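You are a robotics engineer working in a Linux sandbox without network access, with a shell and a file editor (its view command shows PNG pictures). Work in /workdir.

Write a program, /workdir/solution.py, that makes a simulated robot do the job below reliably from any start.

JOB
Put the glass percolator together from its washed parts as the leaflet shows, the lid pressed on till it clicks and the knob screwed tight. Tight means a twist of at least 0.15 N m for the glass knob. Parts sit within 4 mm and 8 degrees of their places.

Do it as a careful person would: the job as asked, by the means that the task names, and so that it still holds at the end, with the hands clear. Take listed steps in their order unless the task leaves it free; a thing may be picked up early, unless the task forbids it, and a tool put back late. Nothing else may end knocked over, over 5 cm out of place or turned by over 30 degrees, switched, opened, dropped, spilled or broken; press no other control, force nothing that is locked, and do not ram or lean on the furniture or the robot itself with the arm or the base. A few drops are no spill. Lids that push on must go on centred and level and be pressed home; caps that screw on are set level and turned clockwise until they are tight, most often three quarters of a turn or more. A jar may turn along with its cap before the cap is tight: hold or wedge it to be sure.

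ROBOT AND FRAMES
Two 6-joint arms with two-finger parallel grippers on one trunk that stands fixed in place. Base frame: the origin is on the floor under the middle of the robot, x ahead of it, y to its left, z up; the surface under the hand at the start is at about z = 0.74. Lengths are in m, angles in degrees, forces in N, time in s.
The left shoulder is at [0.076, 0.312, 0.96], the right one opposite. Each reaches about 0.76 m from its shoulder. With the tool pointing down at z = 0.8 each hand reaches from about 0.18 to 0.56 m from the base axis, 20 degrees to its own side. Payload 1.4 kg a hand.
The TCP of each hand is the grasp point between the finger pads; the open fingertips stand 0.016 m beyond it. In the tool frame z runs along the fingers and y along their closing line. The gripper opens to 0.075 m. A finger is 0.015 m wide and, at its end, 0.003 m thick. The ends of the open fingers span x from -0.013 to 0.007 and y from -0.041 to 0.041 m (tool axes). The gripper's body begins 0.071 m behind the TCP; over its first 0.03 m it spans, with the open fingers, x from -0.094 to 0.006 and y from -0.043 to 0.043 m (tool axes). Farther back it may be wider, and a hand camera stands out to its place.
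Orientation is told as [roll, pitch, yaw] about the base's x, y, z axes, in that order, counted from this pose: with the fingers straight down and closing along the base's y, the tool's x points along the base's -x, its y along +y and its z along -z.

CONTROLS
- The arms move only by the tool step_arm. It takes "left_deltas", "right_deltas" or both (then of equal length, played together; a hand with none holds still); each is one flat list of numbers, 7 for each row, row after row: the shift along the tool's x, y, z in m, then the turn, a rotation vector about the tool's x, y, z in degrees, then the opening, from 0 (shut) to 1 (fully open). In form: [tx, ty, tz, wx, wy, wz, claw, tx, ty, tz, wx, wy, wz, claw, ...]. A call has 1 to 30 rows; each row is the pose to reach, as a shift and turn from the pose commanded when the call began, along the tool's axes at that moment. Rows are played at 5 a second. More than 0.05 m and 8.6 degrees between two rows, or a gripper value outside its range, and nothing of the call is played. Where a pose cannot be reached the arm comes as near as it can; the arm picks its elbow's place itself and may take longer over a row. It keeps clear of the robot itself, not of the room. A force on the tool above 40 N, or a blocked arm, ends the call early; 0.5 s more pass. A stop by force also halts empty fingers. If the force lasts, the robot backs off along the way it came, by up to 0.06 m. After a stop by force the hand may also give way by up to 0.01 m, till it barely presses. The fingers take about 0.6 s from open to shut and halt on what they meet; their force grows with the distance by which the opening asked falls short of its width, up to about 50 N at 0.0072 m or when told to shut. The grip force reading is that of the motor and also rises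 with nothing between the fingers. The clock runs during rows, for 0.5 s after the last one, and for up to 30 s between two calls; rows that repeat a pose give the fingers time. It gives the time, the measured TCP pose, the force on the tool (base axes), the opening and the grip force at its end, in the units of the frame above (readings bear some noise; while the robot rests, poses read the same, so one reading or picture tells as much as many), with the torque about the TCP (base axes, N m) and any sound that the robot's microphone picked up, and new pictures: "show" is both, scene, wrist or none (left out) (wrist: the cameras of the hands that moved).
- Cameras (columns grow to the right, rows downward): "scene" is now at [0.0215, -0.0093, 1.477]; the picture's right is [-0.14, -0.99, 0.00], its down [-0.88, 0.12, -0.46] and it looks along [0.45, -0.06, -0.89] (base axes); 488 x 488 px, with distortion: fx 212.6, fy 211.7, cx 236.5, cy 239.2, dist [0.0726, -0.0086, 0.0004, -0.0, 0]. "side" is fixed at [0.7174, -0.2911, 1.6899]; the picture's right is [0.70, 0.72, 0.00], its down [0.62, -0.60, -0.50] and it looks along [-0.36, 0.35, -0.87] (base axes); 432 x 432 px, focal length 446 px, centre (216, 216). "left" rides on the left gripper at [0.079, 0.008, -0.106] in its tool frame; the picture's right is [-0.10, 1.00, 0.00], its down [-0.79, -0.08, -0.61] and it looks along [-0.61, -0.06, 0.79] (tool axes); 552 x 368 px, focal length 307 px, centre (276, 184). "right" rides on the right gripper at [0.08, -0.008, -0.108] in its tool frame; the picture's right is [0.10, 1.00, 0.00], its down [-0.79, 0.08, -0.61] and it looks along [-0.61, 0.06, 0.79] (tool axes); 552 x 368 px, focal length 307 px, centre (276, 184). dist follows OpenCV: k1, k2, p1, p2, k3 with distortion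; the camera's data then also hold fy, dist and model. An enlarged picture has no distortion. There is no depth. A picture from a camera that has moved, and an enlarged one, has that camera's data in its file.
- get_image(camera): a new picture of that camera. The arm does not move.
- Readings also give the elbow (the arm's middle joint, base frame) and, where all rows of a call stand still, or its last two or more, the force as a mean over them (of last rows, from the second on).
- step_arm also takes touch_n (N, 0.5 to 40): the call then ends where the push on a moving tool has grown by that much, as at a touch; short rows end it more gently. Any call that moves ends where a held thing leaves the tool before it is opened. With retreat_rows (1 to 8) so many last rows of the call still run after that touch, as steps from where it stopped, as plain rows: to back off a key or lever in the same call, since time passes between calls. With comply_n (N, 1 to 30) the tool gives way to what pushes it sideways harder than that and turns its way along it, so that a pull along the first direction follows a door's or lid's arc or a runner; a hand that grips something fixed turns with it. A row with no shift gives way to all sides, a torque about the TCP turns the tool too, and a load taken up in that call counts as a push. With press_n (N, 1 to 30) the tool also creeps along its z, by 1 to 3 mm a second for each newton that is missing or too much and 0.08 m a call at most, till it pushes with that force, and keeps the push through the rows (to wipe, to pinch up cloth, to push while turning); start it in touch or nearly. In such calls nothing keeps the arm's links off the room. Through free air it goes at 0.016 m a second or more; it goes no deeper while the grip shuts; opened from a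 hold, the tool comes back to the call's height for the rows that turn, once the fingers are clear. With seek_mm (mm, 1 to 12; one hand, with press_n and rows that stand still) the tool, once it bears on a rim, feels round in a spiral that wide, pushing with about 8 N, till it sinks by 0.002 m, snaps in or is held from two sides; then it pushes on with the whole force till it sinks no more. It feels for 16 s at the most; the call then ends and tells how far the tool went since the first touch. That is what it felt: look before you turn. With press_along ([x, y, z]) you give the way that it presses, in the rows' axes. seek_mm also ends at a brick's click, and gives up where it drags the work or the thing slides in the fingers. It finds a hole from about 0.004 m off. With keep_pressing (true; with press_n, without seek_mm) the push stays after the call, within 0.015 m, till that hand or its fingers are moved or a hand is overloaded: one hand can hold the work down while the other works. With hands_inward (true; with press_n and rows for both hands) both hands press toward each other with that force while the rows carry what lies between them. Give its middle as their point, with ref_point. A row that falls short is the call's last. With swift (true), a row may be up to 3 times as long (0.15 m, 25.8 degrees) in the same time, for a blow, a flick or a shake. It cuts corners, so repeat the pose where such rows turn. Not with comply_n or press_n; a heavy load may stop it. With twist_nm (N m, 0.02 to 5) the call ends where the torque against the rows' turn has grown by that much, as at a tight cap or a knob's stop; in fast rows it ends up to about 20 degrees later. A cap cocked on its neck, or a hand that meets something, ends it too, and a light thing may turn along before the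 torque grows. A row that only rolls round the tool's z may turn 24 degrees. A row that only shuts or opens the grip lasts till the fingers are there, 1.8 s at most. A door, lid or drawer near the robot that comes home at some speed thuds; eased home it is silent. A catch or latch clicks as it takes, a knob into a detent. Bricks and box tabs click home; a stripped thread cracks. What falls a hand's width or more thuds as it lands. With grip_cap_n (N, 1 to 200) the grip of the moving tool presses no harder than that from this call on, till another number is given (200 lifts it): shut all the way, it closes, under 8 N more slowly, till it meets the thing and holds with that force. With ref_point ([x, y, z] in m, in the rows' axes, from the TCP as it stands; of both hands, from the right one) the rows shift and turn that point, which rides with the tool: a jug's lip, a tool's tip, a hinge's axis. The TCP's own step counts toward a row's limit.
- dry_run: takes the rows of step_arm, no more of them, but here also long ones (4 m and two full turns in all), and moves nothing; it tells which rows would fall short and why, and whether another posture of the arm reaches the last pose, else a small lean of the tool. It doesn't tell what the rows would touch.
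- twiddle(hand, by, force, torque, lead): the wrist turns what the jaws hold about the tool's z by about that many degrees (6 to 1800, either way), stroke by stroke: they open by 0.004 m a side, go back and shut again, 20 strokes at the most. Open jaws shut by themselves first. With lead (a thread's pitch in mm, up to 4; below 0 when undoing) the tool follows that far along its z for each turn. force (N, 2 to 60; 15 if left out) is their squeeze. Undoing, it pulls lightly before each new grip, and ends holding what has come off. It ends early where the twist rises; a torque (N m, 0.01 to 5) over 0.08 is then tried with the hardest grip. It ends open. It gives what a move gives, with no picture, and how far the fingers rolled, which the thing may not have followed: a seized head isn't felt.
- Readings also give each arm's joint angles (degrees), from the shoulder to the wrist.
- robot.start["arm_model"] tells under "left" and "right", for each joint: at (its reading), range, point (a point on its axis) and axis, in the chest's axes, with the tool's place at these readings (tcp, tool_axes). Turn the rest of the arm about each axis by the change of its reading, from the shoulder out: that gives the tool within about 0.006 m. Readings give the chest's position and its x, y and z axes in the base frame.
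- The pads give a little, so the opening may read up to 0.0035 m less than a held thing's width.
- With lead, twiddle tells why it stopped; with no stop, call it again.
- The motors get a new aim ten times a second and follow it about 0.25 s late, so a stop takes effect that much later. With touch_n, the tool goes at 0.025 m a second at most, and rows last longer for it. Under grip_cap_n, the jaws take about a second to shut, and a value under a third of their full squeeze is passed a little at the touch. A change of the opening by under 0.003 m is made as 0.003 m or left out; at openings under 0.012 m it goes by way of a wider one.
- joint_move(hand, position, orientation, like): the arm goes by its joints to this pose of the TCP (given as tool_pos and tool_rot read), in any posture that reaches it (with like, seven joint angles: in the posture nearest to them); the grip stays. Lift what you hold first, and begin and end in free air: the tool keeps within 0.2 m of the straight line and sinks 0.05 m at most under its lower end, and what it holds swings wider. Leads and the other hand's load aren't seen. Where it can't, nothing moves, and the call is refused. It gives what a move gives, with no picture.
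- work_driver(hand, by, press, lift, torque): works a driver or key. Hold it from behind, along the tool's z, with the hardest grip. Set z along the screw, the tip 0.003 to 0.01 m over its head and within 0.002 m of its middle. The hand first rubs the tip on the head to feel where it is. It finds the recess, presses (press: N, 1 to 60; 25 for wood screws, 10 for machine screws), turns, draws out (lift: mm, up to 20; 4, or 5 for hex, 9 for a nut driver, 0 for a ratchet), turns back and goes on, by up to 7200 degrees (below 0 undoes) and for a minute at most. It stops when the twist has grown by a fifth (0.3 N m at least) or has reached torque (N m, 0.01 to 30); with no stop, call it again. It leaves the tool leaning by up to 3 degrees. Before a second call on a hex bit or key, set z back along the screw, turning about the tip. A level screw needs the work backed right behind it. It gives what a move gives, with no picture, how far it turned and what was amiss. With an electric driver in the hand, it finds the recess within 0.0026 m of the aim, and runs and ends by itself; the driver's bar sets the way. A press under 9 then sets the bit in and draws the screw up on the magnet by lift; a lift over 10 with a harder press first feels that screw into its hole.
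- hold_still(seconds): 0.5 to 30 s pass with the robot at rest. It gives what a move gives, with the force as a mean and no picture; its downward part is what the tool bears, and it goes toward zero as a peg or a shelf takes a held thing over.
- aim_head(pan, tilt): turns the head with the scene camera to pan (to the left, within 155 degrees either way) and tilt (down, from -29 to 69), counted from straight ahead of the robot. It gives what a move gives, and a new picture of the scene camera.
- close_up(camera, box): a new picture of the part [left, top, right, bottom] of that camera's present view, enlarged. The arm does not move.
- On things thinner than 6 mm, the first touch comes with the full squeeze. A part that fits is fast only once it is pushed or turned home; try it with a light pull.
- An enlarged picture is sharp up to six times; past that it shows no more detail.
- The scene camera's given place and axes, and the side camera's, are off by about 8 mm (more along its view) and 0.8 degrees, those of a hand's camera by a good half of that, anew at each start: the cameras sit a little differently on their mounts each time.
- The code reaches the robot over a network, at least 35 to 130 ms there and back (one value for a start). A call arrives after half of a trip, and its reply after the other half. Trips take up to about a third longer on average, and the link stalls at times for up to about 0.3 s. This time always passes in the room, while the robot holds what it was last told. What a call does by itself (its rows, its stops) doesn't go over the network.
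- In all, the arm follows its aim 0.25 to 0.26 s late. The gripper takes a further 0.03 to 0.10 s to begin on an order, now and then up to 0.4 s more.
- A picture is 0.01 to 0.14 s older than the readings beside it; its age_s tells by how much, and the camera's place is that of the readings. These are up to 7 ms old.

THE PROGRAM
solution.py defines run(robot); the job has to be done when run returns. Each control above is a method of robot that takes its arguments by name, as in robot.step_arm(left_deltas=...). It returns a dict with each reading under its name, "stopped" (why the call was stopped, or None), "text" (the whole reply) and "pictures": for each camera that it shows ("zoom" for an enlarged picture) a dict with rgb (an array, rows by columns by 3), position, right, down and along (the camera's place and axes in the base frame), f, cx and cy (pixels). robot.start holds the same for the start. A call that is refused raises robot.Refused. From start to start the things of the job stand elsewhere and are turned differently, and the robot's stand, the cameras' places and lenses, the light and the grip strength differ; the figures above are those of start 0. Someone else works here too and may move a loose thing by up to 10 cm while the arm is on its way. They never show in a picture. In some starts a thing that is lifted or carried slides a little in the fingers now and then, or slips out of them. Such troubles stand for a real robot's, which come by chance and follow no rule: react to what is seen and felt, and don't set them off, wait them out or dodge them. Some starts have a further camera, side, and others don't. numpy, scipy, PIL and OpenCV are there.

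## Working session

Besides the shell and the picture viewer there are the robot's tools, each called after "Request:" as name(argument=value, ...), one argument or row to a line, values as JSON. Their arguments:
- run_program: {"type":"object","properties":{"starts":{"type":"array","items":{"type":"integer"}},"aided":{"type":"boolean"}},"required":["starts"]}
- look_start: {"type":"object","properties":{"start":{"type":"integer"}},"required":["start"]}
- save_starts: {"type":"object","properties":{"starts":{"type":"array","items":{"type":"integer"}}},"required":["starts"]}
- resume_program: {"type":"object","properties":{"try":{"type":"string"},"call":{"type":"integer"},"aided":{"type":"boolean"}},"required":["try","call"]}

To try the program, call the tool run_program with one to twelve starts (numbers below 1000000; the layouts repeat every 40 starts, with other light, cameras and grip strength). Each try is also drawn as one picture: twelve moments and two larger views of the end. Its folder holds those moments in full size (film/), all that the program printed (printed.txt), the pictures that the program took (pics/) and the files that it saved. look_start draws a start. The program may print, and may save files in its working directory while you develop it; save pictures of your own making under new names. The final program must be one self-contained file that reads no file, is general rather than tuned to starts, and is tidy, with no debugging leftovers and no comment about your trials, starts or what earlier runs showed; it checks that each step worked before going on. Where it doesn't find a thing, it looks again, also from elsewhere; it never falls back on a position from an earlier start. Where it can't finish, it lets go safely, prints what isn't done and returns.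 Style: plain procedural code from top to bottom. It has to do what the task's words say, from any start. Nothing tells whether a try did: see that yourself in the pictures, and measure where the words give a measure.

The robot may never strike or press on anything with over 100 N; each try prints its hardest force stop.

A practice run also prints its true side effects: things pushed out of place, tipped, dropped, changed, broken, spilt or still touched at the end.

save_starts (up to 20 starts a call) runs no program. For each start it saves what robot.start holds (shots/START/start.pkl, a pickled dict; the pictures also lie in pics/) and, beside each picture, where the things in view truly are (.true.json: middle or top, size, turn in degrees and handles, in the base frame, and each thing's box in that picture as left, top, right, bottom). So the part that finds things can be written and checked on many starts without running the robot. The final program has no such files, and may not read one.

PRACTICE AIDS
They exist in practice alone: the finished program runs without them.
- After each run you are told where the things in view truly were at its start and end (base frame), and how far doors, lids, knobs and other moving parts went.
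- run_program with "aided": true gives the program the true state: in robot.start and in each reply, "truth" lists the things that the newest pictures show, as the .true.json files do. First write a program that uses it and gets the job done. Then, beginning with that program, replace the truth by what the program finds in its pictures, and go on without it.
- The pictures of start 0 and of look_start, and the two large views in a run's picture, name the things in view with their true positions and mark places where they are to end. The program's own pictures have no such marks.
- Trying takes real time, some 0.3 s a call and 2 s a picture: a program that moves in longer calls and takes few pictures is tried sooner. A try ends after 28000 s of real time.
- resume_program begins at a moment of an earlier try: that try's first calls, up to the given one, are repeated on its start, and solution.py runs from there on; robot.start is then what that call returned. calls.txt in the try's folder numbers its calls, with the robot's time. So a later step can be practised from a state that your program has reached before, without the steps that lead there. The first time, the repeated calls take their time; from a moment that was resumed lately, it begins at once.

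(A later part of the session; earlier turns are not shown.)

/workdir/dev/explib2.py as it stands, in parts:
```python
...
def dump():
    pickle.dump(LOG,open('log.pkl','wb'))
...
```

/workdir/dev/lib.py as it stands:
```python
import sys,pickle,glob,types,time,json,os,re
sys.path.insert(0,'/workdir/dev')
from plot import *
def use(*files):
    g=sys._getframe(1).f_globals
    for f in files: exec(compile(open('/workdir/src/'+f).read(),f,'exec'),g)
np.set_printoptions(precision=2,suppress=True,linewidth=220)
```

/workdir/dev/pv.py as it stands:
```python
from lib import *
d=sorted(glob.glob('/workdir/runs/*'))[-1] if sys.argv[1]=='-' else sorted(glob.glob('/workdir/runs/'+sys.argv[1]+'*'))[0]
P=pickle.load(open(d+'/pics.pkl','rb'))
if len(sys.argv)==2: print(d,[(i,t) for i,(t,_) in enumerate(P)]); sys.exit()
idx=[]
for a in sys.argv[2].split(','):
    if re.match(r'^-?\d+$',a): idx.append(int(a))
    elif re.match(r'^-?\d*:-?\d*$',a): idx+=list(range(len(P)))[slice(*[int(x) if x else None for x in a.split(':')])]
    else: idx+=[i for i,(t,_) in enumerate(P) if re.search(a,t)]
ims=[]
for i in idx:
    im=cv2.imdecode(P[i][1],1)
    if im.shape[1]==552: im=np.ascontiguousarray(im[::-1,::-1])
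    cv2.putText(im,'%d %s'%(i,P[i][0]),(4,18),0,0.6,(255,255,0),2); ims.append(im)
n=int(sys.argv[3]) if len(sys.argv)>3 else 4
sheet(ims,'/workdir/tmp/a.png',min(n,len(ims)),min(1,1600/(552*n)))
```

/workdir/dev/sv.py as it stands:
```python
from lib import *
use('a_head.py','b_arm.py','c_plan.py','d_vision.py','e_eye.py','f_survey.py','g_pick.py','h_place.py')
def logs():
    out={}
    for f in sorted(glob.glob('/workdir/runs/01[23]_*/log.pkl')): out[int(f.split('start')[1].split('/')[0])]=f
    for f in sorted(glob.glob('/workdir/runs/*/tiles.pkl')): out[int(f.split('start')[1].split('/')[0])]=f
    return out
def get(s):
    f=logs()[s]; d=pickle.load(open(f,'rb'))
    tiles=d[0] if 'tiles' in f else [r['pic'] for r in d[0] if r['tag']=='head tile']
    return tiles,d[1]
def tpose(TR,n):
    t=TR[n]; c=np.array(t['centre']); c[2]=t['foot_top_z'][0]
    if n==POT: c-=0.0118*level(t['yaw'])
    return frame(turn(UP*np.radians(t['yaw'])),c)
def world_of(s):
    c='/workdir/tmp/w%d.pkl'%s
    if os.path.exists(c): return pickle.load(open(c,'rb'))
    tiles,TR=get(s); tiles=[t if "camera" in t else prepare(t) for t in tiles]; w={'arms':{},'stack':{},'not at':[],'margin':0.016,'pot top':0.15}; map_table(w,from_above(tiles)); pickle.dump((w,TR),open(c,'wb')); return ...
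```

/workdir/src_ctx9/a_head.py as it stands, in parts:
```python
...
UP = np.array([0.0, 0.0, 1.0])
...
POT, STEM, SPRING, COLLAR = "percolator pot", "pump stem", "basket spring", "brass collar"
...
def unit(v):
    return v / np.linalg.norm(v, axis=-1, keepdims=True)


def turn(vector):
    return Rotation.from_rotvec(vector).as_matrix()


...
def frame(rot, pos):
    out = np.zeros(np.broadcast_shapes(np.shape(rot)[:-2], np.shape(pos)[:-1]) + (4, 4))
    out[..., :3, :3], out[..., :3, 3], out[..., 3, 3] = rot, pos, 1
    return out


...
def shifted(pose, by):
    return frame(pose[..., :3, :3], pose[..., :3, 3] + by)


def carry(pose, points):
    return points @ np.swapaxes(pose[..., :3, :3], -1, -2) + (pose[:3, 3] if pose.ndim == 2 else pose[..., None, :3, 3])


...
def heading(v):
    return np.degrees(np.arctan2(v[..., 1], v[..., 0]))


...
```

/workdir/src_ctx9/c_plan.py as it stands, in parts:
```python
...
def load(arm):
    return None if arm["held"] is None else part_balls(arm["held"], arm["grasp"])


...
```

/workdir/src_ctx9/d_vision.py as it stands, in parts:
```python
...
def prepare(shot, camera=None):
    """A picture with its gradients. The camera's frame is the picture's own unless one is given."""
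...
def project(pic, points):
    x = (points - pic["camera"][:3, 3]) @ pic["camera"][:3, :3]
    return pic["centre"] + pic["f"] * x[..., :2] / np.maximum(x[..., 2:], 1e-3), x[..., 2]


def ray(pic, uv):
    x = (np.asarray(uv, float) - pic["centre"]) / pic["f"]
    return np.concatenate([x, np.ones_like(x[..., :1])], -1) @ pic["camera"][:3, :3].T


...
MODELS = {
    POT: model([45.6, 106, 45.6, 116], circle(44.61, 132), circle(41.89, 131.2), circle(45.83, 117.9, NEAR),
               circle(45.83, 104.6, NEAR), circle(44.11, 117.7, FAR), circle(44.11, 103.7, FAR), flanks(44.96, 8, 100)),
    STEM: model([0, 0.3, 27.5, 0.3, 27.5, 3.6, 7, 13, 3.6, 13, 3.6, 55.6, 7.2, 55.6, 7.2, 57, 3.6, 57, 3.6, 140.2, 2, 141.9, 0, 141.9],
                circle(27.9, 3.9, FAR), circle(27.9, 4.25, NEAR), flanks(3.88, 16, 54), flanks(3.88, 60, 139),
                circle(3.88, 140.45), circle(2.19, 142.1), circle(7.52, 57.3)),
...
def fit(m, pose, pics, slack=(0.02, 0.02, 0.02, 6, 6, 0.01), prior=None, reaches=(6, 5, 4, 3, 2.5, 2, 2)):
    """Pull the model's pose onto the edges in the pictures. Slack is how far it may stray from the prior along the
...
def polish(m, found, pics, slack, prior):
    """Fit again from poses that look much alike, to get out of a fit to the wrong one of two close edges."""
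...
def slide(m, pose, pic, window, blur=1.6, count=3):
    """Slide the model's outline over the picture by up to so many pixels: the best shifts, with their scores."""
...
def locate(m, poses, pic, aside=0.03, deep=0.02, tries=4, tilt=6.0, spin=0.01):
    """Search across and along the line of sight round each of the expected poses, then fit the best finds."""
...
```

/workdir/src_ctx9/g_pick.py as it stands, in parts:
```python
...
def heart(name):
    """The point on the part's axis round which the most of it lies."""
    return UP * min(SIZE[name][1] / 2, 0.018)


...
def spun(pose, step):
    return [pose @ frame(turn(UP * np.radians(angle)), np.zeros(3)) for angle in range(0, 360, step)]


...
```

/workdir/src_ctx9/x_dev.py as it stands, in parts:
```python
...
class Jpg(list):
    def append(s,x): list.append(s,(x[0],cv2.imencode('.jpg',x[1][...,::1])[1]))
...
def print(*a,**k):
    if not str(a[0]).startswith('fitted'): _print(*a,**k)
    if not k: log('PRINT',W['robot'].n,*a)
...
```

```bash
cd /workdir; ls runs/050_start46/pics | sed -n 1,200p | grep -v json | tr '\n' ' ' | cut -c1-1500; echo; grep -h "picked spring\|entered spring" runs/0[3-5]*/log.txt | cut -c1-190 | awk '{$1="";print}' | tail -70
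```

```text
000_left.png 000_right.png 000_scene.png 000_side.png 002_zoom.png 004_zoom.png 007_zoom.png 009_zoom.png 015_scene.png 016_zoom.png 017_zoom.png 018_zoom.png 019_zoom.png 020_zoom.png 021_zoom.png 022_zoom.png 023_zoom.png 024_scene.png 027_zoom.png 030_zoom.png 041_zoom.png 048_zoom.png 049_left.png 052_zoom.png 053_zoom.png 055_zoom.png 058_zoom.png 071_zoom.png 074_left.png 077_left.png 080_left.png 081_zoom.png 082_zoom.png 089_zoom.png 093_zoom.png 130_zoom.png 154_zoom.png 155_right.png 157_zoom.png 158_zoom.png 159_zoom.png 163_zoom.png 164_zoom.png 171_zoom.png 172_zoom.png 175_zoom.png 176_zoom.png 187_zoom.png 188_zoom.png 192_right.png 194_right.png 196_right.png 202_scene.png 203_zoom.png 204_zoom.png 205_zoom.png 206_zoom.png 207_zoom.png 208_zoom.png 209_zoom.png 210_zoom.png 211_scene.png 215_zoom.png 216_zoom.png 220_zoom.png 221_zoom.png 222_right.png 227_scene.png 228_zoom.png 229_zoom.png 230_zoom.png 231_zoom.png 232_zoom.png 233_zoom.png 234_zoom.png 235_zoom.png 236_scene.png 238_zoom.png 239_zoom.png 240_left.png 244_scene.png 245_zoom.png 246_zoom.png 247_zoom.png 248_zoom.png 249_zoom.png 250_zoom.png 251_zoom.png 252_zoom.png 253_scene.png 257_zoom.png 258_zoom.png 259_right.png 264_scene.png 265_zoom.png 266_zoom.png 267_zoom.png 268_zoom.png 269_zoom.png 270_zoom.png 

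 picked spring grasp=[ 4.53 0. 21.93] open=12.6 pitch=-29.11 roll=-0.12 true-pot [-128.45 226.85] z 41 tilt 1 | bel [-128.7 223.3 42.72] F [ 1. 4. -1.]
 entered spring ok=1.0 true-pot [-0.45 0.85] z 141 tilt 1 | bel [ -0.46 -0.64 141.84] F [-1. -1. -1.]
 picked spring grasp=[ 1.9 0.2 20.54] open=12.9 pitch=-23.36 roll=-0.38 true-pot [-36.33 325.77] z 45 tilt 2 | bel [-46.28 329.87 42.26] F [-1. 1. -0.]
 entered spring ok=1.0 true-pot [ 0.67 -0.23] z 137 tilt 1 | bel [ 0.29 0.43 137.44] F [-1. -0. 0.]
 picked spring grasp=[ 3.22 -0.02 21.88] open=12.7 pitch=-21.8 roll=0.3 true-pot [-23.33 239.23] z 42 tilt 0 | bel [-22.15 239. 42.83] F [ 2. 2. -0.]
 entered spring ok=1.0 true-pot [-1.33 0.23] z 139 tilt 1 | bel [ -1.65 -0.3 139.48] F [-0. 0. -1.]
 picked spring grasp=[9.04 0.35 2.94] open=12.9 pitch=-136.04 roll=-1.07 true-pot [139.2 221.78] z 42 tilt 91 | bel [130.36 214.36 53.65] F [-0. -0. -0.]
 picked spring grasp=[ 4.17 0.02 20.5 ] open=12.9 pitch=-27.68 roll=-0.35 true-pot [-150.8 250.78] z 42 tilt 180 | bel [-148.6 252.97 42.34] F [1. 4. 0.]
 entered spring ok=1.0 true-pot [ 0.2 -2.22] z 140 tilt 178 | bel [ -0.4 -1.48 140.06] F [-0. -0. -0.]
 picked spring grasp=[ 2.12 -0.16 20.36] open=12.7 pitch=-21.59 roll=0.96 true-pot [ 81.72 388.68] z 47 tilt 2 | bel [ 88.63 392.59 46.43] F [-1. -1. -0.]
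 entered spring ok=1.0 true-pot [-1.28 -0.32] z 139 tilt 1 | bel [ -0.57 -0.11 139.82] F [ 1. -0. 0.]
 picked spring grasp=[ 4.93 0.04 19.62] open=12.9 pitch=-28.07 roll=-0.15 true-pot [ 77.1 467.77] z 50 tilt 1 | bel [ 78.24 467.98 47.81] F [-1. 0. -1.]
 entered spring ok=1.0 true-pot [ 1.1 -0.23] z 141 tilt 1 | bel [ -0.56 -0.3 142.3 ] F [ 1. -1. -0.]
 picked spring grasp=[ 5.19 0.07 20.7 ] open=12.9 pitch=-27.81 roll=-0.66 true-pot [-134.21 222.2 ] z 44 tilt 0 | bel [-135.33 221.5 46. ] F [-0. -1. 0.]
 entered spring ok=1.0 true-pot [-0.21 1.2 ] z 141 tilt 2 | bel [ -1.29 0.03 142.03] F [ 0. 0. -0.]
 picked spring grasp=[ 2.63 0.07 20.01] open=12.8 pitch=-22.43 roll=-0.07 true-pot [118.96 251.09] z 47 tilt 0 | bel [117.82 251.95 45.72] F [ 2. -1. -0.]
 entered spring ok=1.0 true-pot [ 0.96 -0.91] z 139 tilt 2 | bel [ 0.48 0.65 139.19] F [ 2. -2. 0.]
 picked spring grasp=[ 3.12 0.1 20.22] open=12.8 pitch=-27.9 roll=-0.36 true-pot [-178.61 573.86] z 49 tilt 1 | bel [-167.59 580.96 48.27] F [1. 1. 0.]
 entered spring ok=1.0 true-pot [ 0.39 -0.14] z 138 tilt 1 | bel [ -1.08 1.67 137.49] F [-2. 1. -0.]
 picked spring grasp=[ 3.08 0.1 20.87] open=12.7 pitch=-22.02 roll=-0.22 true-pot [-17.45 201.06] z 57 tilt 0 | bel [-19.07 200.75 56.93] F [ 1. -0. 0.]
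 entered spring ok=1.0 true-pot [-2.45 1.06] z 141 tilt 1 | bel [ -1.39 1.56 140.85] F [ 1. -0. 1.]
 picked spring grasp=[ 2.14 -0.18 21.17] open=13.0 pitch=-22.29 roll=-0.08 true-pot [ 55.83 315.43] z 46 tilt 0 | bel [ 55.01 314.84 45.78] F [-0. 0. 0.]
 entered spring ok=1.0 true-pot [-0.17 -0.57] z 140 tilt 1 | bel [ -1.13 0.34 140.59] F [ 1. -1. 0.]
 picked spring grasp=[ 1.77 0.13 20.3 ] open=12.9 pitch=-27.41 roll=-0.15 true-pot [147.22 189.38] z 47 tilt 1 | bel [147.23 191.07 48.39] F [ 3. -0. 1.]
 entered spring ok=1.0 true-pot [0.22 1.38] z 140 tilt 1 | bel [ -0.19 2.37 140.07] F [ 0. -0. 0.]
 picked spring grasp=[ 4.81 -0.13 21.33] open=12.7 pitch=-26.51 roll=0.56 true-pot [202.78 302.4 ] z 41 tilt 0 | bel [207.6 305.11 41.22] F [ 3. -1. -1.]
 entered spring ok=1.0 true-pot [-0.22 1.4 ] z 142 tilt 1 | bel [ -0.51 1.29 141.76] F [-1. 1. -1.]
 picked spring grasp=[ 3.07 0.15 21.86] open=12.8 pitch=-21.45 roll=-0.47 true-pot [-95.78 486.38] z 44 tilt 0 | bel [-102.72 498.73 45.03] F [-0. 0. -0.]
 picked spring grasp=[ 2.73 -0.06 20.02] open=12.8 pitch=-27.62 roll=0.23 true-pot [-155.78 310.38] z 44 tilt 0 | bel [-154.41 312.6 44.66] F [2. 3. 0.]
 entered spring ok=1.0 true-pot [ 0.22 -0.62] z 139 tilt 1 | bel [ -1.12 -0.84 139.35] F [ 1. -0. 0.]
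 picked spring grasp=[-5.63 0.13 16.86] open=12.5 pitch=46.88 roll=-0.13 true-pot [114.55 491.15] z 42 tilt 92 | bel [129.81 482.5 56.99] F [ 0. 2. -0.]
 picked spring grasp=[ 6.92 -0.07 5.86] open=12.9 pitch=-129.47 roll=-0.04 true-pot [ 56.55 387.15] z 41 tilt 90 | bel [ 46.26 381.99 52.91] F [ 0. 0. -1.]
 picked spring grasp=[ 4.9 -0.11 20.79] open=12.9 pitch=-27.95 roll=0.36 true-pot [-13.45 130.15] z 46 tilt 1 | bel [-16.52 130.64 47.05] F [-0. 0. -0.]
 entered spring ok=1.0 true-pot [1.55 1.15] z 139 tilt 2 | bel [ -0.46 -0.28 140.27] F [ 0. 0. -0.]
 picked spring grasp=[ 5.05 -0.07 20.36] open=12.7 pitch=-34.18 roll=-0.03 true-pot [-37.41 124.21] z 47 tilt 0 | bel [-35.43 120.88 44.8 ] F [0. 0. 0.]
 entered spring ok=1.0 true-pot [-0.41 1.21] z 139 tilt 2 | bel [ -0.82 0.63 138.94] F [ 0. 0. -1.]
 picked spring grasp=[ 3.07 -0.09 19.31] open=12.9 pitch=-21.73 roll=0.54 true-pot [-108.89 138.08] z 45 tilt 2 | bel [-105.73 136.33 45.77] F [0. 0. 1.]
 entered spring ok=1.0 true-pot [ 0.11 -1.92] z 142 tilt 1 | bel [ 0.62 -2.03 142.85] F [ 0. 1. -0.]
 picked spring grasp=[ 3.87 0.23 20.37] open=12.6 pitch=-22.53 roll=-0.43 true-pot [ 45.82 320.23] z 46 tilt 0 | bel [ 43.62 320.06 44.99] F [ 0. -0. -1.]
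 entered spring ok=1.0 true-pot [0.82 1.23] z 140 tilt 2 | bel [ 0.55 -0.29 140.36] F [-1. -0. -0.]
 picked spring grasp=[14.79 0.68 23.59] open=12.5 pitch=-34.9 roll=-0.63 true-pot [-58.92 229.89] z 33 tilt 1 | bel [-57.14 228.33 32.21] F [ 0. -0. -0.]
 entered spring ok=1.0 true-pot [-1.92 0.89] z 142 tilt 2 | bel [ -1.95 0.56 142.13] F [-1. -1. -0.]
 picked spring grasp=[ 3.73 0.03 21.45] open=12.6 pitch=-21.78 roll=0.11 true-pot [103.38 62.22] z 44 tilt 1 | bel [103.81 61.44 44.88] F [-0. 0. 0.]
 entered spring ok=1.0 true-pot [-1.62 1.22] z 142 tilt 1 | bel [ -0.95 1.51 142.18] F [ 0. 0. -1.]
 picked spring grasp=[ 1.83 0.1 19.68] open=12.7 pitch=-22.22 roll=-0.07 true-pot [-44.05 357.37] z 49 tilt 1 | bel [-41. 354.59 46.04] F [-0. -0. 0.]
 entered spring ok=1.0 true-pot [-0.05 2.37] z 136 tilt 1 | bel [ -0.61 1.74 136.42] F [ 1. -1. -1.]
 picked spring grasp=[ 3.92 0.08 20.69] open=12.9 pitch=-22.5 roll=-0.03 true-pot [-36. 303.2] z 45 tilt 0 | bel [-37.74 301.37 41.63] F [0. 1. 0.]
 entered spring ok=1.0 true-pot [0. 1.2] z 142 tilt 0 | bel [ -1.16 1.42 141.27] F [-3. 2. -1.]
 picked spring grasp=[ 4.56 0.13 20.72] open=12.6 pitch=-27.96 roll=-0.45 true-pot [-183.94 283.45] z 42 tilt 1 | bel [-182.53 282.8 41.91] F [ 1. 3. -0.]
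 entered spring ok=1.0 true-pot [-0.94 -0.55] z 139 tilt 2 | bel [ -1.45 -1.21 139.06] F [-0. 0. 0.]
 picked spring grasp=[ 4.01 -0.06 20.91] open=12.8 pitch=-27.0 roll=0.03 true-pot [ 71.01 301.69] z 46 tilt 1 | bel [ 73.99 301.88 45.59] F [-0. -0. -0.]
 entered spring ok=1.0 true-pot [ 0.01 -0.31] z 141 tilt 2 | bel [ -0.68 0.24 140.84] F [ 2. -3. 1.]
 picked spring grasp=[ 2.43 -0.1 21.37] open=12.9 pitch=-27.47 roll=0.09 true-pot [ -32.36 -231.69] z 49 tilt 1 | bel [ -31.57 -235.13 48.84] F [ 0. 0. -0.]
 entered spring ok=1.0 true-pot [-2.36 1.31] z 141 tilt 1 | bel [ -1.94 0.13 140.9 ] F [-2. -0. -0.]
 picked spring grasp=[ 5.04 0. 21.53] open=13.3 pitch=-27.37 roll=-0.36 true-pot [-165.16 323.16] z 43 tilt 0 | bel [-163.24 327.17 42.52] F [-2. -4. -1.]
 entered spring ok=1.0 true-pot [-1.16 -2.84] z 141 tilt 2 | bel [ -0.97 -0.62 141.09] F [-2. -0. 0.]
 picked spring grasp=[ 1.99 0.12 21.7 ] open=13.0 pitch=-27.47 roll=-0.39 true-pot [146.22 191.38] z 45 tilt 0 | bel [146.05 191.71 45.35] F [-0. -0. -0.]
 entered spring ok=1.0 true-pot [-0.78 1.38] z 141 tilt 1 | bel [ -1.4 1.24 140.68] F [-1. -0. -0.]
 picked spring grasp=[ 6.13 0.32 22.46] open=12.7 pitch=-25.01 roll=0.64 true-pot [-41.41 122.21] z 39 tilt 0 | bel [-43.41 125.45 36.72] F [-0. -1. -0.]
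 entered spring ok=1.0 true-pot [-7.41 -0.79] z 145 tilt 5 | bel [ -0.17 -0.15 139.75] F [0. 1. 1.]
 picked spring grasp=[ 3.82 -0.01 20.88] open=12.8 pitch=-27.52 roll=-0.18 true-pot [-179.61 569.86] z 45 tilt 0 | bel [-175.33 577.39 45.81] F [ 0. 1. -1.]
 entered spring ok=1.0 true-pot [ 0.39 -1.14] z 139 tilt 2 | bel [ -0.51 0.59 138.42] F [-2. 2. -1.]
 picked spring grasp=[ 3.58 -0.08 20.84] open=12.8 pitch=-25.4 roll=0.4 true-pot [204.78 302.4 ] z 42 tilt 1 | bel [203.68 296.36 44.42] F [ 2. 0. -0.]
 entered spring ok=1.0 true-pot [-1.22 -1.6 ] z 141 tilt 1 | bel [ -1.28 -1.02 140.99] F [-1. 2. -1.]
 picked spring grasp=[ 2.95 -0.02 19.21] open=13.0 pitch=-20.58 roll=-0.09 true-pot [-94.78 487.38] z 44 tilt 0 | bel [-97.73 489.71 52.39] F [-0. 0. 0.]
 picked spring grasp=[ 3.41 -0.1 20.83] open=12.7 pitch=-27.4 roll=0.14 true-pot [-212.78 337.38] z 46 tilt 0 | bel [-210.4 336.49 45.49] F [-0. 0. -0.]
 entered spring ok=1.0 true-pot [-0.78 -1.62] z 137 tilt 1 | bel [ -1.99 -2.1 137.33] F [-1. -0. 1.]
 picked spring grasp=[ 3.17 -0.05 17.88] open=13.3 pitch=-52.55 roll=0.17 true-pot [ 33.6 501.95] z 37 tilt 87 | bel [ 41.54 500.36 44.52] F [ 1. 0. -0.]
 picked spring grasp=[ 3.42 -0.17 20.6 ] open=13.3 pitch=-26.18 roll=0.12 true-pot [ 32.6 347.95] z 44 tilt 1 | bel [ 29.17 352.02 45.61] F [-1. -0. -0.]
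 entered spring ok=1.0 true-pot [ 0.6 -0.05] z 142 tilt 3 | bel [ -0.28 0.23 142.27] F [-0. 0. -0.]
```

```bash
cd /workdir; python3 dev/pv.py 050_start46 "basket.spring.0" 4; python3 - <<'E'
import pickle
p=pickle.load(open('/workdir/runs/050_start46/pics.pkl','rb')); print([(i,x[0]) for i,x in enumerate(p)][:34])
E
python3 dev/pv.py 050_start46 15,16,17,18,20,23,25,27,29 3
```

```text
[(0, 'pump stem 0.69'), (1, 'pump stem 0.62'), (2, 'pump stem 0.61'), (3, 'pump stem 0.62'), (4, 'picked pump stem'), (5, 'pump stem 0.59'), (6, 'percolator pot 0.67'), (7, 'pump stem 0.62'), (8, 'percolator pot 0.61'), (9, 'percolator pot 0.61'), (10, 'entered pump stem'), (11, 'lowered pump stem'), (12, 'released pump stem'), (13, 'percolator pot 0.62'), (14, 'in pump stem 0.46'), (15, 'basket spring 0.52'), (16, 'basket spring 0.42'), (17, 'basket spring 0.45'), (18, 'basket spring 0.43'), (19, 'picked basket spring'), (20, 'basket spring 0.46'), (21, 'percolator pot 0.69'), (22, 'in pump stem 0.52'), (23, 'basket spring 0.44'), (24, 'percolator pot 0.64'), (25, 'basket spring 0.44'), (26, 'percolator pot 0.65'), (27, 'basket spring 0.44'), (28, 'percolator pot 0.65'), (29, 'basket spring 0.46'), (30, 'percolator pot 0.65'), (31, 'entered basket spring'), (32, 'trouble basket spring'), (33, 'trouble basket spring')]
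```

View /workdir/tmp/a.png

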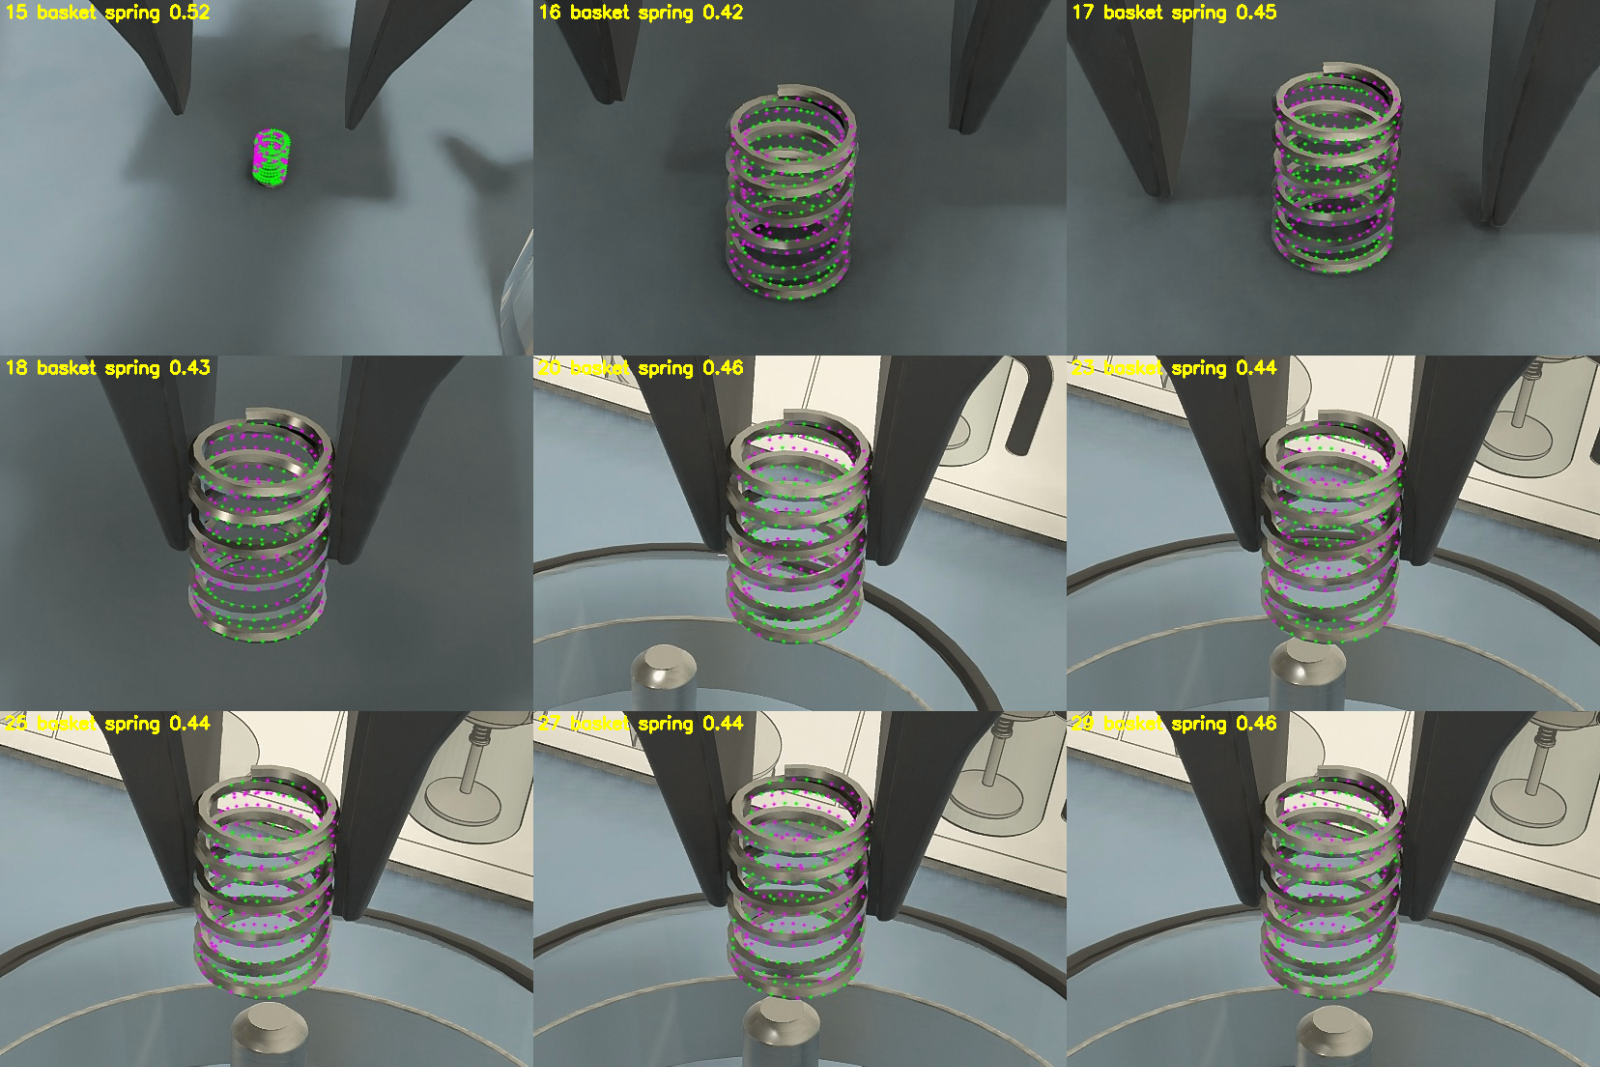

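```bash
cd /workdir; for r in runs/0[3-5]*; do s=$(grep "look basket spring" $r/log.txt 2>/dev/null | head -12 | awk '{printf "%s ",substr($4,3)}'); [ -n "$s" ] && echo "$(basename $r) $s"; done; cat runs/050_start46/pics/157_zoom.json
```

```text
030_start12 .53 .52 .51 .58 .54 .55 .61 .55 .53 .49 .52 .52 
030_start4 .47 .47 .57 .41 .47 .48 .55 .56 .46 .44 .44 .45 
030_start8 .55 .54 .51 .53 .57 .56 .56 .58 .57 
034_start0 .53 .50 .53 .47 .54 .53 
034_start12 .57 .54 .54 .49 .48 .51 .51 .50 
034_start15 .45 .50 .51 .49 .55 .52 .53 .53 .55 
034_start22 .30 .48 .39 .26 .54 .50 .52 .55 .57 .55 .53 .53 
034_start3 .65 .59 .55 .55 .52 .53 .53 .55 
034_start8 .46 .48 .47 .50 .61 .53 .58 .56 .59 .54 .15 .50 
035_start0 .48 .50 .51 .47 .54 .49 .52 .50 .52 
035_start1 .43 .17 .25 .21 .25 .44 .21 .33 .46 .53 .54 .54 
035_start12 .60 .56 .53 .47 .49 .48 .51 .50 
035_start22 .32 .52 .54 .27 .52 .51 .54 .54 .58 .55 .54 .53 
035_start3 .64 .57 .56 .55 .52 .53 .55 
035_start5 .46 .52 .55 .54 .54 .53 .53 .56 
035_start7 .55 .54 .49 .54 .55 .50 .48 .51 .49 .49 
035_start9 .48 .52 .52 .49 .54 .46 .50 .47 .49 
037_start10 .52 .49 .46 .40 .53 .50 .49 .48 
037_start11 .55 .55 .52 .48 .52 .49 .50 .46 .48 
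037_start17 .55 .51 .53 .55 .52 .49 .51 
037_start2 .54 .49 .49 .56 .48 .50 .51 .51 
037_start20 .55 .52 .53 .57 .53 .49 .50 .50 .52 .52 
037_start23 .53 .57 .55 .55 .55 .47 .49 .54 .50 .55 .53 
037_start26 .25 .40 .42 .47 .50 .26 .41 .35 .47 .53 .56 .53 
037_start6 .47 .48 .50 .52 .59 .58 
045_start13 .51 .54 .50 .52 .47 .50 .48 .49 
045_start14 .50 .54 .52 .53 .55 .51 .49 
045_start16 .48 .51 .49 .43 .51 .51 .51 
045_start18 .55 .58 .53 .57 .54 .50 .50 .51 
045_start19 .53 .56 .52 .55 .50 .52 .54 .54 
045_start21 .42 .39 .38 .37 .32 .51 .53 .50 .53 
045_start24 .52 .51 .47 .56 .57 .54 .54 
045_start4 .43 .48 .48 .55 .54 .46 .45 .44 
050_start25 .52 .53 .53 .52 .51 .49 .50 
050_start27 .51 .53 .52 .52 .55 .48 .51 .49 
050_start42 .54 .49 .49 .53 .49 .48 .49 
050_start46 .52 .42 .45 .43 .46 .44 .44 .44 .46 .10 .14 .18 
050_start50 .54 .52 .50 .45 .48 .48 .50 
050_start60 .40 .48 .49 .58 .50 .46 .45 .46 .47 
050_start63 .53 .54 .55 .57 .53 .52 .51 .53 .51 .51 .55 
050_start66 .18 .34 .33 .35 .34 .38 .09 .15 .43 .53 .50 .66 
{"position": [0.3304, -0.1259, 1.0023], "right": [-0.3531, 0.9355, -0.0146], "down": [0.4408, 0.1801, 0.8793], "along": [0.8253, 0.304, -0.476], "f": 1498.8, "cx": 274.0, "cy": 325.9, "age_s": 0.087}
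```

```bash
cd /workdir/dev; cat > sp1.py <<'E'
from sv import *
out=[]
for r in sorted(glob.glob('/workdir/runs/03[57]_*')+glob.glob('/workdir/runs/045_*')+glob.glob('/workdir/runs/050_*')):
    if not os.path.exists(r+'/pics.pkl'): continue
    P=pickle.load(open(r+'/pics.pkl','rb'))
    names=[x[0] for x in P]
    if 'entered basket spring' not in names: continue
    e=names.index('entered basket spring'); pk=max(i for i in range(e) if names[i]=='picked basket spring')
    want=[pk-2,pk-1,max(i for i in range(e) if names[i].startswith('basket spring 0'))]
    Z=sorted(glob.glob(r+'/pics/*_zoom.png'))[:110]
    S=[cv2.resize((255*(cv2.imread(z)[...,::-1]/255.)**0.8).astype(np.float32),(48,32),interpolation=cv2.INTER_AREA) for z in Z]
    for i in want:
        im=cv2.resize(cv2.imdecode(P[i][1],1).astype(np.float32),(48,32),interpolation=cv2.INTER_AREA)
        d=[np.median(np.abs(im-s)) +0.1*np.abs(im-s).mean() for s in S]; k=int(np.argmin(d))
        j=json.load(open(Z[k][:-3]+'json')); j['rgb']=cv2.imread(Z[k])[...,::-1].copy()
        out.append((os.path.basename(r),names[i],j)); print(r[-12:],names[i],Z[k][-12:],round(d[k],1),j['f'],j['rgb'].shape,flush=True)
pickle.dump(out,open('/workdir/tmp/springs.pkl','wb'))
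E
python3 sp1.py | tail -30
```

```text
/045_start24 basket spring 0.47 092_zoom.png 0.8 1390.5 (368, 552, 3)
/045_start24 basket spring 0.56 102_zoom.png 0.7 1563.8 (368, 552, 3)
/045_start24 basket spring 0.54 117_zoom.png 0.7 1550.9 (368, 552, 3)
s/045_start4 basket spring 0.48 081_zoom.png 0.7 1339.4 (368, 552, 3)
s/045_start4 basket spring 0.55 087_zoom.png 0.7 1502.8 (368, 552, 3)
s/045_start4 basket spring 0.44 105_zoom.png 0.7 1502.8 (368, 552, 3)
/050_start25 basket spring 0.53 083_zoom.png 0.8 1413.1 (368, 552, 3)
/050_start25 basket spring 0.52 089_zoom.png 0.8 1584.3 (368, 552, 3)
/050_start25 basket spring 0.50 104_zoom.png 0.8 1600.8 (368, 552, 3)
/050_start27 basket spring 0.52 124_zoom.png 0.7 1288.9 (368, 552, 3)
/050_start27 basket spring 0.52 134_zoom.png 0.8 1461.3 (368, 552, 3)
/050_start27 basket spring 0.49 153_zoom.png 0.8 1468.2 (368, 552, 3)
/050_start42 basket spring 0.49 083_zoom.png 0.8 1438.3 (368, 552, 3)
/050_start42 basket spring 0.53 093_zoom.png 0.8 1594.7 (368, 552, 3)
/050_start42 basket spring 0.49 107_zoom.png 0.7 1623.8 (368, 552, 3)
/050_start46 basket spring 0.45 130_zoom.png 0.8 1368.0 (368, 552, 3)
/050_start46 basket spring 0.43 154_zoom.png 0.9 1499.4 (368, 552, 3)
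/050_start46 basket spring 0.46 187_zoom.png 0.8 1491.5 (368, 552, 3)
/050_start50 basket spring 0.50 160_zoom.png 0.8 1376.9 (368, 552, 3)
/050_start50 basket spring 0.45 166_zoom.png 0.7 1531.3 (368, 552, 3)
/050_start50 basket spring 0.50 183_zoom.png 0.7 1542.5 (368, 552, 3)
/050_start60 basket spring 0.49 091_zoom.png 0.9 1371.9 (368, 552, 3)
/050_start60 basket spring 0.58 100_zoom.png 0.8 1532.0 (368, 552, 3)
/050_start60 basket spring 0.47 134_zoom.png 0.7 1521.7 (368, 552, 3)
/050_start63 basket spring 0.51 114_zoom.png 0.7 1381.4 (368, 552, 3)
/050_start63 basket spring 0.53 119_zoom.png 0.7 1550.9 (368, 552, 3)
/050_start63 basket spring 0.55 137_zoom.png 0.7 1563.8 (368, 552, 3)
/050_start66 basket spring 0.52 193_zoom.png 0.8 1249.0 (368, 552, 3)
/050_start66 basket spring 0.51 199_zoom.png 0.8 1396.2 (368, 552, 3)
/050_start66 basket spring 0.49 211_zoom.png 0.8 1400.8 (368, 552, 3)
```

```bash
cd /workdir/dev; cat > sp2.py <<'E'
from sv import *
D=pickle.load(open('/workdir/tmp/springs.pkl','rb')); m=MODELS[SPRING]
def start(pic,depth,tilt,spin):
    eye=pic['camera'][:3,3]; way=unit(ray(pic,[276,184])); across=unit(np.cross(way,UP))
    rot=turn(across*np.radians(tilt))@turn(UP*np.radians(spin)); return frame(rot,eye+way*depth-rot@(UP*0.009))
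def desc(pic,p):
    eye=pic['camera'][:3,3]; v=carry(p,UP*0.009)-eye; across=unit(np.cross(v,UP))
    return np.linalg.norm(v)*1000,np.degrees(np.cross(UP,p[:3,2])@across),heading(p[:3,0])
def exhaustive(pic):
    found=[]
    for depth in np.arange(0.128,0.158,0.003):
      for tilt in (-8,-4,0,4,8):
        for spin in range(0,360,30):
            g=start(pic,depth,tilt,spin); z=project(pic,carry(g,UP*0.009))[1]
            for s,sh in slide(m,g,pic,40,count=1): found.append((s,shifted(g,pic['camera'][:3,:2]@sh*z/pic['f'])))
    found.sort(key=lambda x:-x[0])
    fits=[fit(m,g,[pic],(0.01,0.01,0.01,6,6,20))[:2]+(s,k) for k,(s,g) in enumerate(found[:40])]
    fits.sort(key=lambda x:-x[1]); return fits
if __name__=='__main__':
  ref={}
  for i in range(int(sys.argv[1]),len(D),2):
    r,n,j=D[i]; pic=prepare(j); t=time.time(); fits=exhaustive(pic); ref[i]=fits[0][0]; o=[]; last=[]
    for p,s,s0,k in fits:
        d=desc(pic,p)
        if all(abs(d[0]-e[0])>1.5 for e in last): last.append(d); o.append('%.2f d%.1f t%.1f y%.0f #%d'%(s,*d,k))
    print(i,r,n[-4:],' | '.join(o[:3]),'%.0fs'%(time.time()-t),flush=True)
  pickle.dump(ref,open('/workdir/tmp/spref%s.pkl'%sys.argv[1],'wb'))
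E
(timeout 570 python3 sp2.py 0 > ../tmp/a0.txt & timeout 570 python3 sp2.py 1 > ../tmp/a1.txt; wait); sort -n ../tmp/a0.txt ../tmp/a1.txt | awk 'NR%3==0 || /start46/' | cut -c1-140
```

```text
2 035_start0 0.52 0.51 d150.4 t1.2 y-107 #0 | 0.38 d144.5 t3.4 y151 #28 | 0.38 d152.0 t0.4 y97 #16 6s
5 035_start1 0.53 0.52 d146.5 t0.8 y155 #7 | 0.47 d148.0 t2.4 y170 #13 | 0.41 d150.1 t1.9 y-148 #37 5s
8 035_start12 0.50 0.50 d142.5 t-3.1 y48 #7 | 0.43 d144.3 t-3.5 y9 #34 | 0.42 d131.9 t2.9 y28 #33 5s
11 035_start22 0.54 0.55 d139.0 t-3.9 y-165 #37 | 0.45 d133.3 t-0.3 y-139 #36 | 0.42 d142.7 t-4.9 y-102 #11 5s
14 035_start3 0.55 0.50 d154.7 t3.3 y-174 #4 | 0.45 d148.5 t7.0 y179 #34 | 0.44 d144.3 t8.7 y-180 #21 5s
17 035_start5 0.56 0.54 d144.4 t2.0 y-111 #5 | 0.43 d147.4 t3.0 y-145 #15 | 0.40 d155.7 t-3.7 y-92 #34 5s
20 035_start7 0.49 0.51 d143.8 t3.0 y-57 #9 | 0.43 d136.3 t8.6 y-53 #26 | 0.42 d145.5 t3.3 y141 #29 5s
23 035_start9 0.49 0.47 d154.8 t5.3 y-103 #3 | 0.32 d157.4 t2.6 y70 #30 | 0.27 d152.2 t0.9 y-65 #37 6s
26 037_start10 0.48 0.47 d147.1 t3.0 y160 #28 | 0.45 d148.7 t3.6 y-165 #13 | 0.38 d139.7 t8.8 y122 #35 5s
29 037_start11 0.48 0.46 d137.5 t6.8 y-47 #1 | 0.41 d147.4 t2.1 y-26 #19 | 0.36 d159.8 t-7.3 y-21 #27 5s
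32 037_start17 0.51 0.52 d145.9 t3.0 y-34 #1 | 0.41 d157.3 t-2.2 y-24 #26 | 0.35 d151.0 t3.2 y55 #20 6s
35 037_start2 0.51 0.50 d144.0 t2.6 y170 #2 | 0.42 d146.2 t3.2 y137 #13 | 0.40 d137.5 t7.9 y140 #38 5s
38 037_start20 0.52 0.53 d145.5 t1.8 y53 #3 | 0.42 d157.6 t-7.3 y81 #26 | 0.41 d153.2 t-4.2 y-134 #18 6s
41 037_start23 0.53 0.51 d136.9 t0.7 y175 #8 | 0.39 d138.5 t-0.2 y36 #32 | 0.38 d144.6 t-4.6 y167 #39 5s
44 037_start26 0.47 0.46 d152.4 t1.4 y-131 #8 | 0.45 d150.7 t1.5 y-137 #19 | 0.41 d154.5 t2.7 y-94 #27 6s
47 037_start6 0.58 0.56 d147.0 t2.4 y91 #9 | 0.43 d152.4 t-3.9 y130 #30 | 0.42 d140.4 t8.1 y94 #34 6s
50 045_start13 0.49 0.50 d152.8 t2.4 y-162 #2 | 0.43 d155.1 t2.6 y-134 #12 | 0.40 d147.0 t6.7 y-168 #28 6s
53 045_start14 0.49 0.49 d150.8 t2.7 y132 #3 | 0.42 d152.3 t5.1 y168 #13 | 0.37 d140.4 t7.9 y136 #30 5s
56 045_start16 0.51 0.52 d139.0 t6.5 y112 #11 | 0.35 d146.4 t-1.9 y105 #29 | 0.33 d148.5 t-4.1 y131 #32 5s
59 045_start18 0.51 0.48 d142.5 t2.9 y5 #14 | 0.45 d152.7 t-2.3 y5 #21 | 0.42 d149.5 t-3.9 y151 #8 6s
62 045_start19 0.54 0.50 d143.4 t1.7 y-142 #16 | 0.43 d145.0 t1.6 y162 #22 | 0.39 d133.7 t7.0 y-152 #24 5s
65 045_start21 0.53 0.52 d138.9 t2.6 y51 #27 | 0.40 d140.9 t1.0 y83 #10 | 0.38 d142.4 t-0.8 y142 #25 5s
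68 045_start24 0.54 0.52 d147.5 t-1.6 y-18 #11 | 0.43 d138.6 t4.0 y-12 #20 | 0.41 d149.3 t-1.1 y-139 #23 5s
71 045_start4 0.44 0.43 d144.2 t2.8 y-65 #11 | 0.37 d137.3 t8.0 y-24 #38 | 0.34 d146.2 t5.4 y-83 #39 5s
74 050_start25 0.50 0.49 d152.8 t-1.5 y177 #9 | 0.43 d151.0 t-1.0 y-103 #13 | 0.42 d145.3 t3.0 y148 #30 6s
77 050_start27 0.49 0.50 d140.1 t2.0 y49 #6 | 0.42 d131.2 t7.3 y27 #22 | 0.38 d148.8 t-3.3 y56 #37 5s
80 050_start42 0.49 0.50 d153.7 t2.1 y-178 #5 | 0.41 d146.2 t7.8 y150 #32 | 0.39 d148.0 t6.6 y-173 #28 6s
81 050_start46 0.45 0.56 d135.2 t1.3 y68 #23 | 0.45 d129.7 t4.3 y71 #33 | 0.45 d146.0 t-5.0 y75 #38 5s
82 050_start46 0.43 0.52 d132.5 t1.2 y59 #0 | 0.42 d127.8 t3.9 y82 #27 | 0.41 d143.7 t-4.9 y88 #4 6s
83 050_start46 0.46 0.53 d133.1 t7.3 y37 #9 | 0.45 d135.4 t5.2 y50 #15 | 0.44 d143.5 t1.0 y47 #10 6s
86 050_start50 0.50 0.49 d146.1 t3.0 y159 #31 | 0.48 d147.6 t3.5 y-168 #12 | 0.46 d149.4 t3.5 y140 #2 5s
89 050_start60 0.47 0.45 d146.1 t3.9 y65 #7 | 0.39 d147.9 t4.0 y40 #31 | 0.38 d155.0 t-2.0 y69 #28 5s
92 050_start63 0.55 0.54 d149.6 t1.4 y151 #35 | 0.50 d151.4 t2.1 y140 #38 | 0.38 d148.0 t1.2 y-33 #32 5s
95 050_start66 0.49 0.49 d134.3 t2.0 y68 #14 | 0.40 d142.9 t-3.8 y86 #23 | 0.37 d145.3 t-6.0 y89 #33 5s
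```

```bash
cd /workdir/dev; cat > sp3.py <<'E'
from sp2 import *
def look0(pic,pose,aside): return locate(m, spun(pose, 30), pic, aside, aside, spin=20)
def look1(pic,pose,aside):
    found=look0(pic,pose,aside)
    for _ in range(2):
        middle=carry(found[0],heart(SPRING)); way=unit(middle-pic['camera'][:3,3]); across=unit(np.cross(way,found[0][:3,2]))
        gs=[]
        for deeper in (-0.01,-0.005,0,0.005,0.01):
            rot=turn(-11*deeper*across)
            gs+=[frame(rot,middle+deeper*way-rot@middle)@found[0]@frame(turn(UP*np.radians(a)),np.zeros(3)) for a in (-35,0,35)]
        best=max((locate(m,[g],pic,0.002,0,1,spin=20) for g in gs),key=lambda x:x[1]) if 0 else locate(m,gs,pic,0.002,0,TR,spin=20)
        if best[1]<found[1]+0.01: break
        found=best
    return found
TR=16
rng=np.random.default_rng(0); res=[]
for i in range(int(sys.argv[1]),len(D),2):
    r,n,j=D[i]; pic=prepare(j); fits=exhaustive(pic); last=[]; starts=[]
    ref=polish(m,fits[0][:2]+(None,),[pic],(0.01,0.01,0.01,6,6,20),fits[0][0])
    for p,s,_,_ in fits:
        d=desc(pic,p)
        if all(abs(d[0]-e[0])>3 for e in last): last.append(d); starts.append(p)
    o=[]
    for p in starts[:3]:
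        row=[]
        for f in (look0,look1):
            t=time.time(); q=f(pic,p,0.004); row+=[np.linalg.norm(q[0][:3,3]-ref[0][:3,3])*1000,q[1]-ref[1],time.time()-t]
        res.append(row); o.append('%.1f/%.1f(%.2f)'%(row[0],row[3],row[4]))
    print(i,r,'%.2f'%ref[1],*o,flush=True)
res=np.array(res); print('bad',(res[:,0]>2).mean(),(res[:,3]>2).mean(),'time',res[:,2].mean(),res[:,5].mean())
E
(timeout 575 python3 sp3.py 0 > ../tmp/a0.txt & timeout 575 python3 sp3.py 1 > ../tmp/a1.txt; wait); sort -n ../tmp/a0.txt ../tmp/a1.txt | grep -E "/([2-9]|1[0-9])\.|start46|bad"; wc -l ../tmp/a?.txt
```

```text
bad 0.43478260869565216 0.021739130434782608 time 0.4496159311653911 1.3610174448593804
bad 0.4748201438848921 0.02877697841726619 time 0.43894362792694314 1.3657748476206828
3 035_start1 0.47 0.1/0.1(-0.00) 0.1/0.1(-0.00) 10.3/10.3(-0.14)
28 037_start11 0.45 0.4/0.4(0.01) 10.1/0.6(0.01) 5.7/5.7(0.01)
39 037_start23 0.49 0.0/0.0(-0.00) 0.1/0.0(-0.00) 10.3/14.1(-0.09)
41 037_start23 0.51 0.3/0.3(0.02) 6.9/0.2(0.02) 8.6/8.6(-0.14)
63 045_start21 0.33 1.2/1.2(-0.01) 0.3/0.3(-0.01) 12.0/12.0(-0.03)
78 050_start42 0.49 1.0/0.0(0.01) 2.4/2.4(-0.00) 0.7/0.0(0.00)
81 050_start46 0.56 0.1/0.1(-0.00) 0.1/0.1(0.00) 9.9/0.1(0.00)
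82 050_start46 0.52 0.4/0.4(0.01) 0.6/0.5(0.02) 10.9/0.2(-0.00)
83 050_start46 0.53 0.3/0.3(0.00) 9.5/0.0(0.00) 20.6/0.4(-0.02)
86 050_start50 0.49 0.1/0.1(-0.01) 1.0/1.0(-0.00) 7.1/3.2(-0.02)
  49 ../tmp/a0.txt
  49 ../tmp/a1.txt
  98 total
```

```bash
cd /workdir; grep -A2 "!!.*left the tool" runs/0[2-5]*/log.txt | grep -v "PRINT\|^--" | cut -c6-190 | grep -v '!!'
```

```text
030_start12/log.txt-  344 trouble collar  true-pot [ 73.67 244.23] z -4 tilt 90 | bel [ 96.28 244.91  48.64] F [ 1. -0. -1.]
030_start8/log.txt-  171 trouble collar  true-pot [-148.69  665.99] z 0 tilt 180 | bel [-98.05 600.45 112.92] F [1. 0. 2.]
034_start12/log.txt-  224 trouble basket  true-pot [-163.33 -154.77] z 0 tilt 0 | bel [-84.35 -68.03 187.39] F [ 0.  0. -1.]
034_start12/log.txt-  252 trouble basket  true-pot [-158.33 -118.77] z 0 tilt 0 | bel [-137.95 -113.74  121.69] F [ 0. -0. -2.]
034_start8/log.txt-  125 trouble spring  true-pot [ -1.26 296.3 ] z -2 tilt 90 | bel [-80.48 441.17 184.74] F [-1.  0. -2.]
034_start8/log.txt-  MOVED 210 spreader plate [0.478, 0.212, 0.748] [0.471, 0.125, 0.748] 159.0 157.0 0
035_start0/log.txt-  572 trouble knob  true-pot [ -64.4  -324.95] z 0 tilt 0 | bel [ -36.31 -281.63   92.08] F [-2. -1.  0.] yaws [154.0, -102.0, 165.0]
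035_start1/log.txt-  407 trouble lid  true-pot [ -52.33 -282.23] z 0 tilt 0 | bel [ -59.05 -248.71   80.67] F [-1. -0. -2.]
035_start12/log.txt-  157 trouble collar  true-pot [-22.33 209.23] z 0 tilt 168 | bel [ 19.94 185.09  47.84] F [ 2.  1. -1.]
037_start2/log.txt-  349 trouble lid  true-pot [  67.22 -225.62] z 0 tilt 0 | bel [  45.98 -161.39  192.04] F [ 0.  0. -0.]
050_start25/log.txt-  176 trouble basket  true-pot [-103.36 -425.69] z -7 tilt 90 | bel [-149.18 -388.5    86.91] F [-0. -0. -1.]
050_start42/log.txt-  310 trouble lid  true-pot [  62.22 -240.62] z 0 tilt 0 | bel [  58.15 -240.01   46.  ] F [-1.  0. -1.]
050_start46/log.txt-  167 trouble spring  true-pot [-28.41   9.21] z 9 tilt 89 | bel [  7.14   4.7  132.15] F [-2.  0.  4.]
050_start46/log.txt-  169 trouble spring  true-pot [-33.41   9.21] z 8 tilt 90 | bel [  7.06   4.04 176.17] F [ 1.  0. -2.]
050_start60/log.txt-  261 trouble basket  true-pot [ 114.78 -281.6 ] z 0 tilt 0 | bel [ 121.36 -288.57   45.11] F [ 2. -1. -3.]
```

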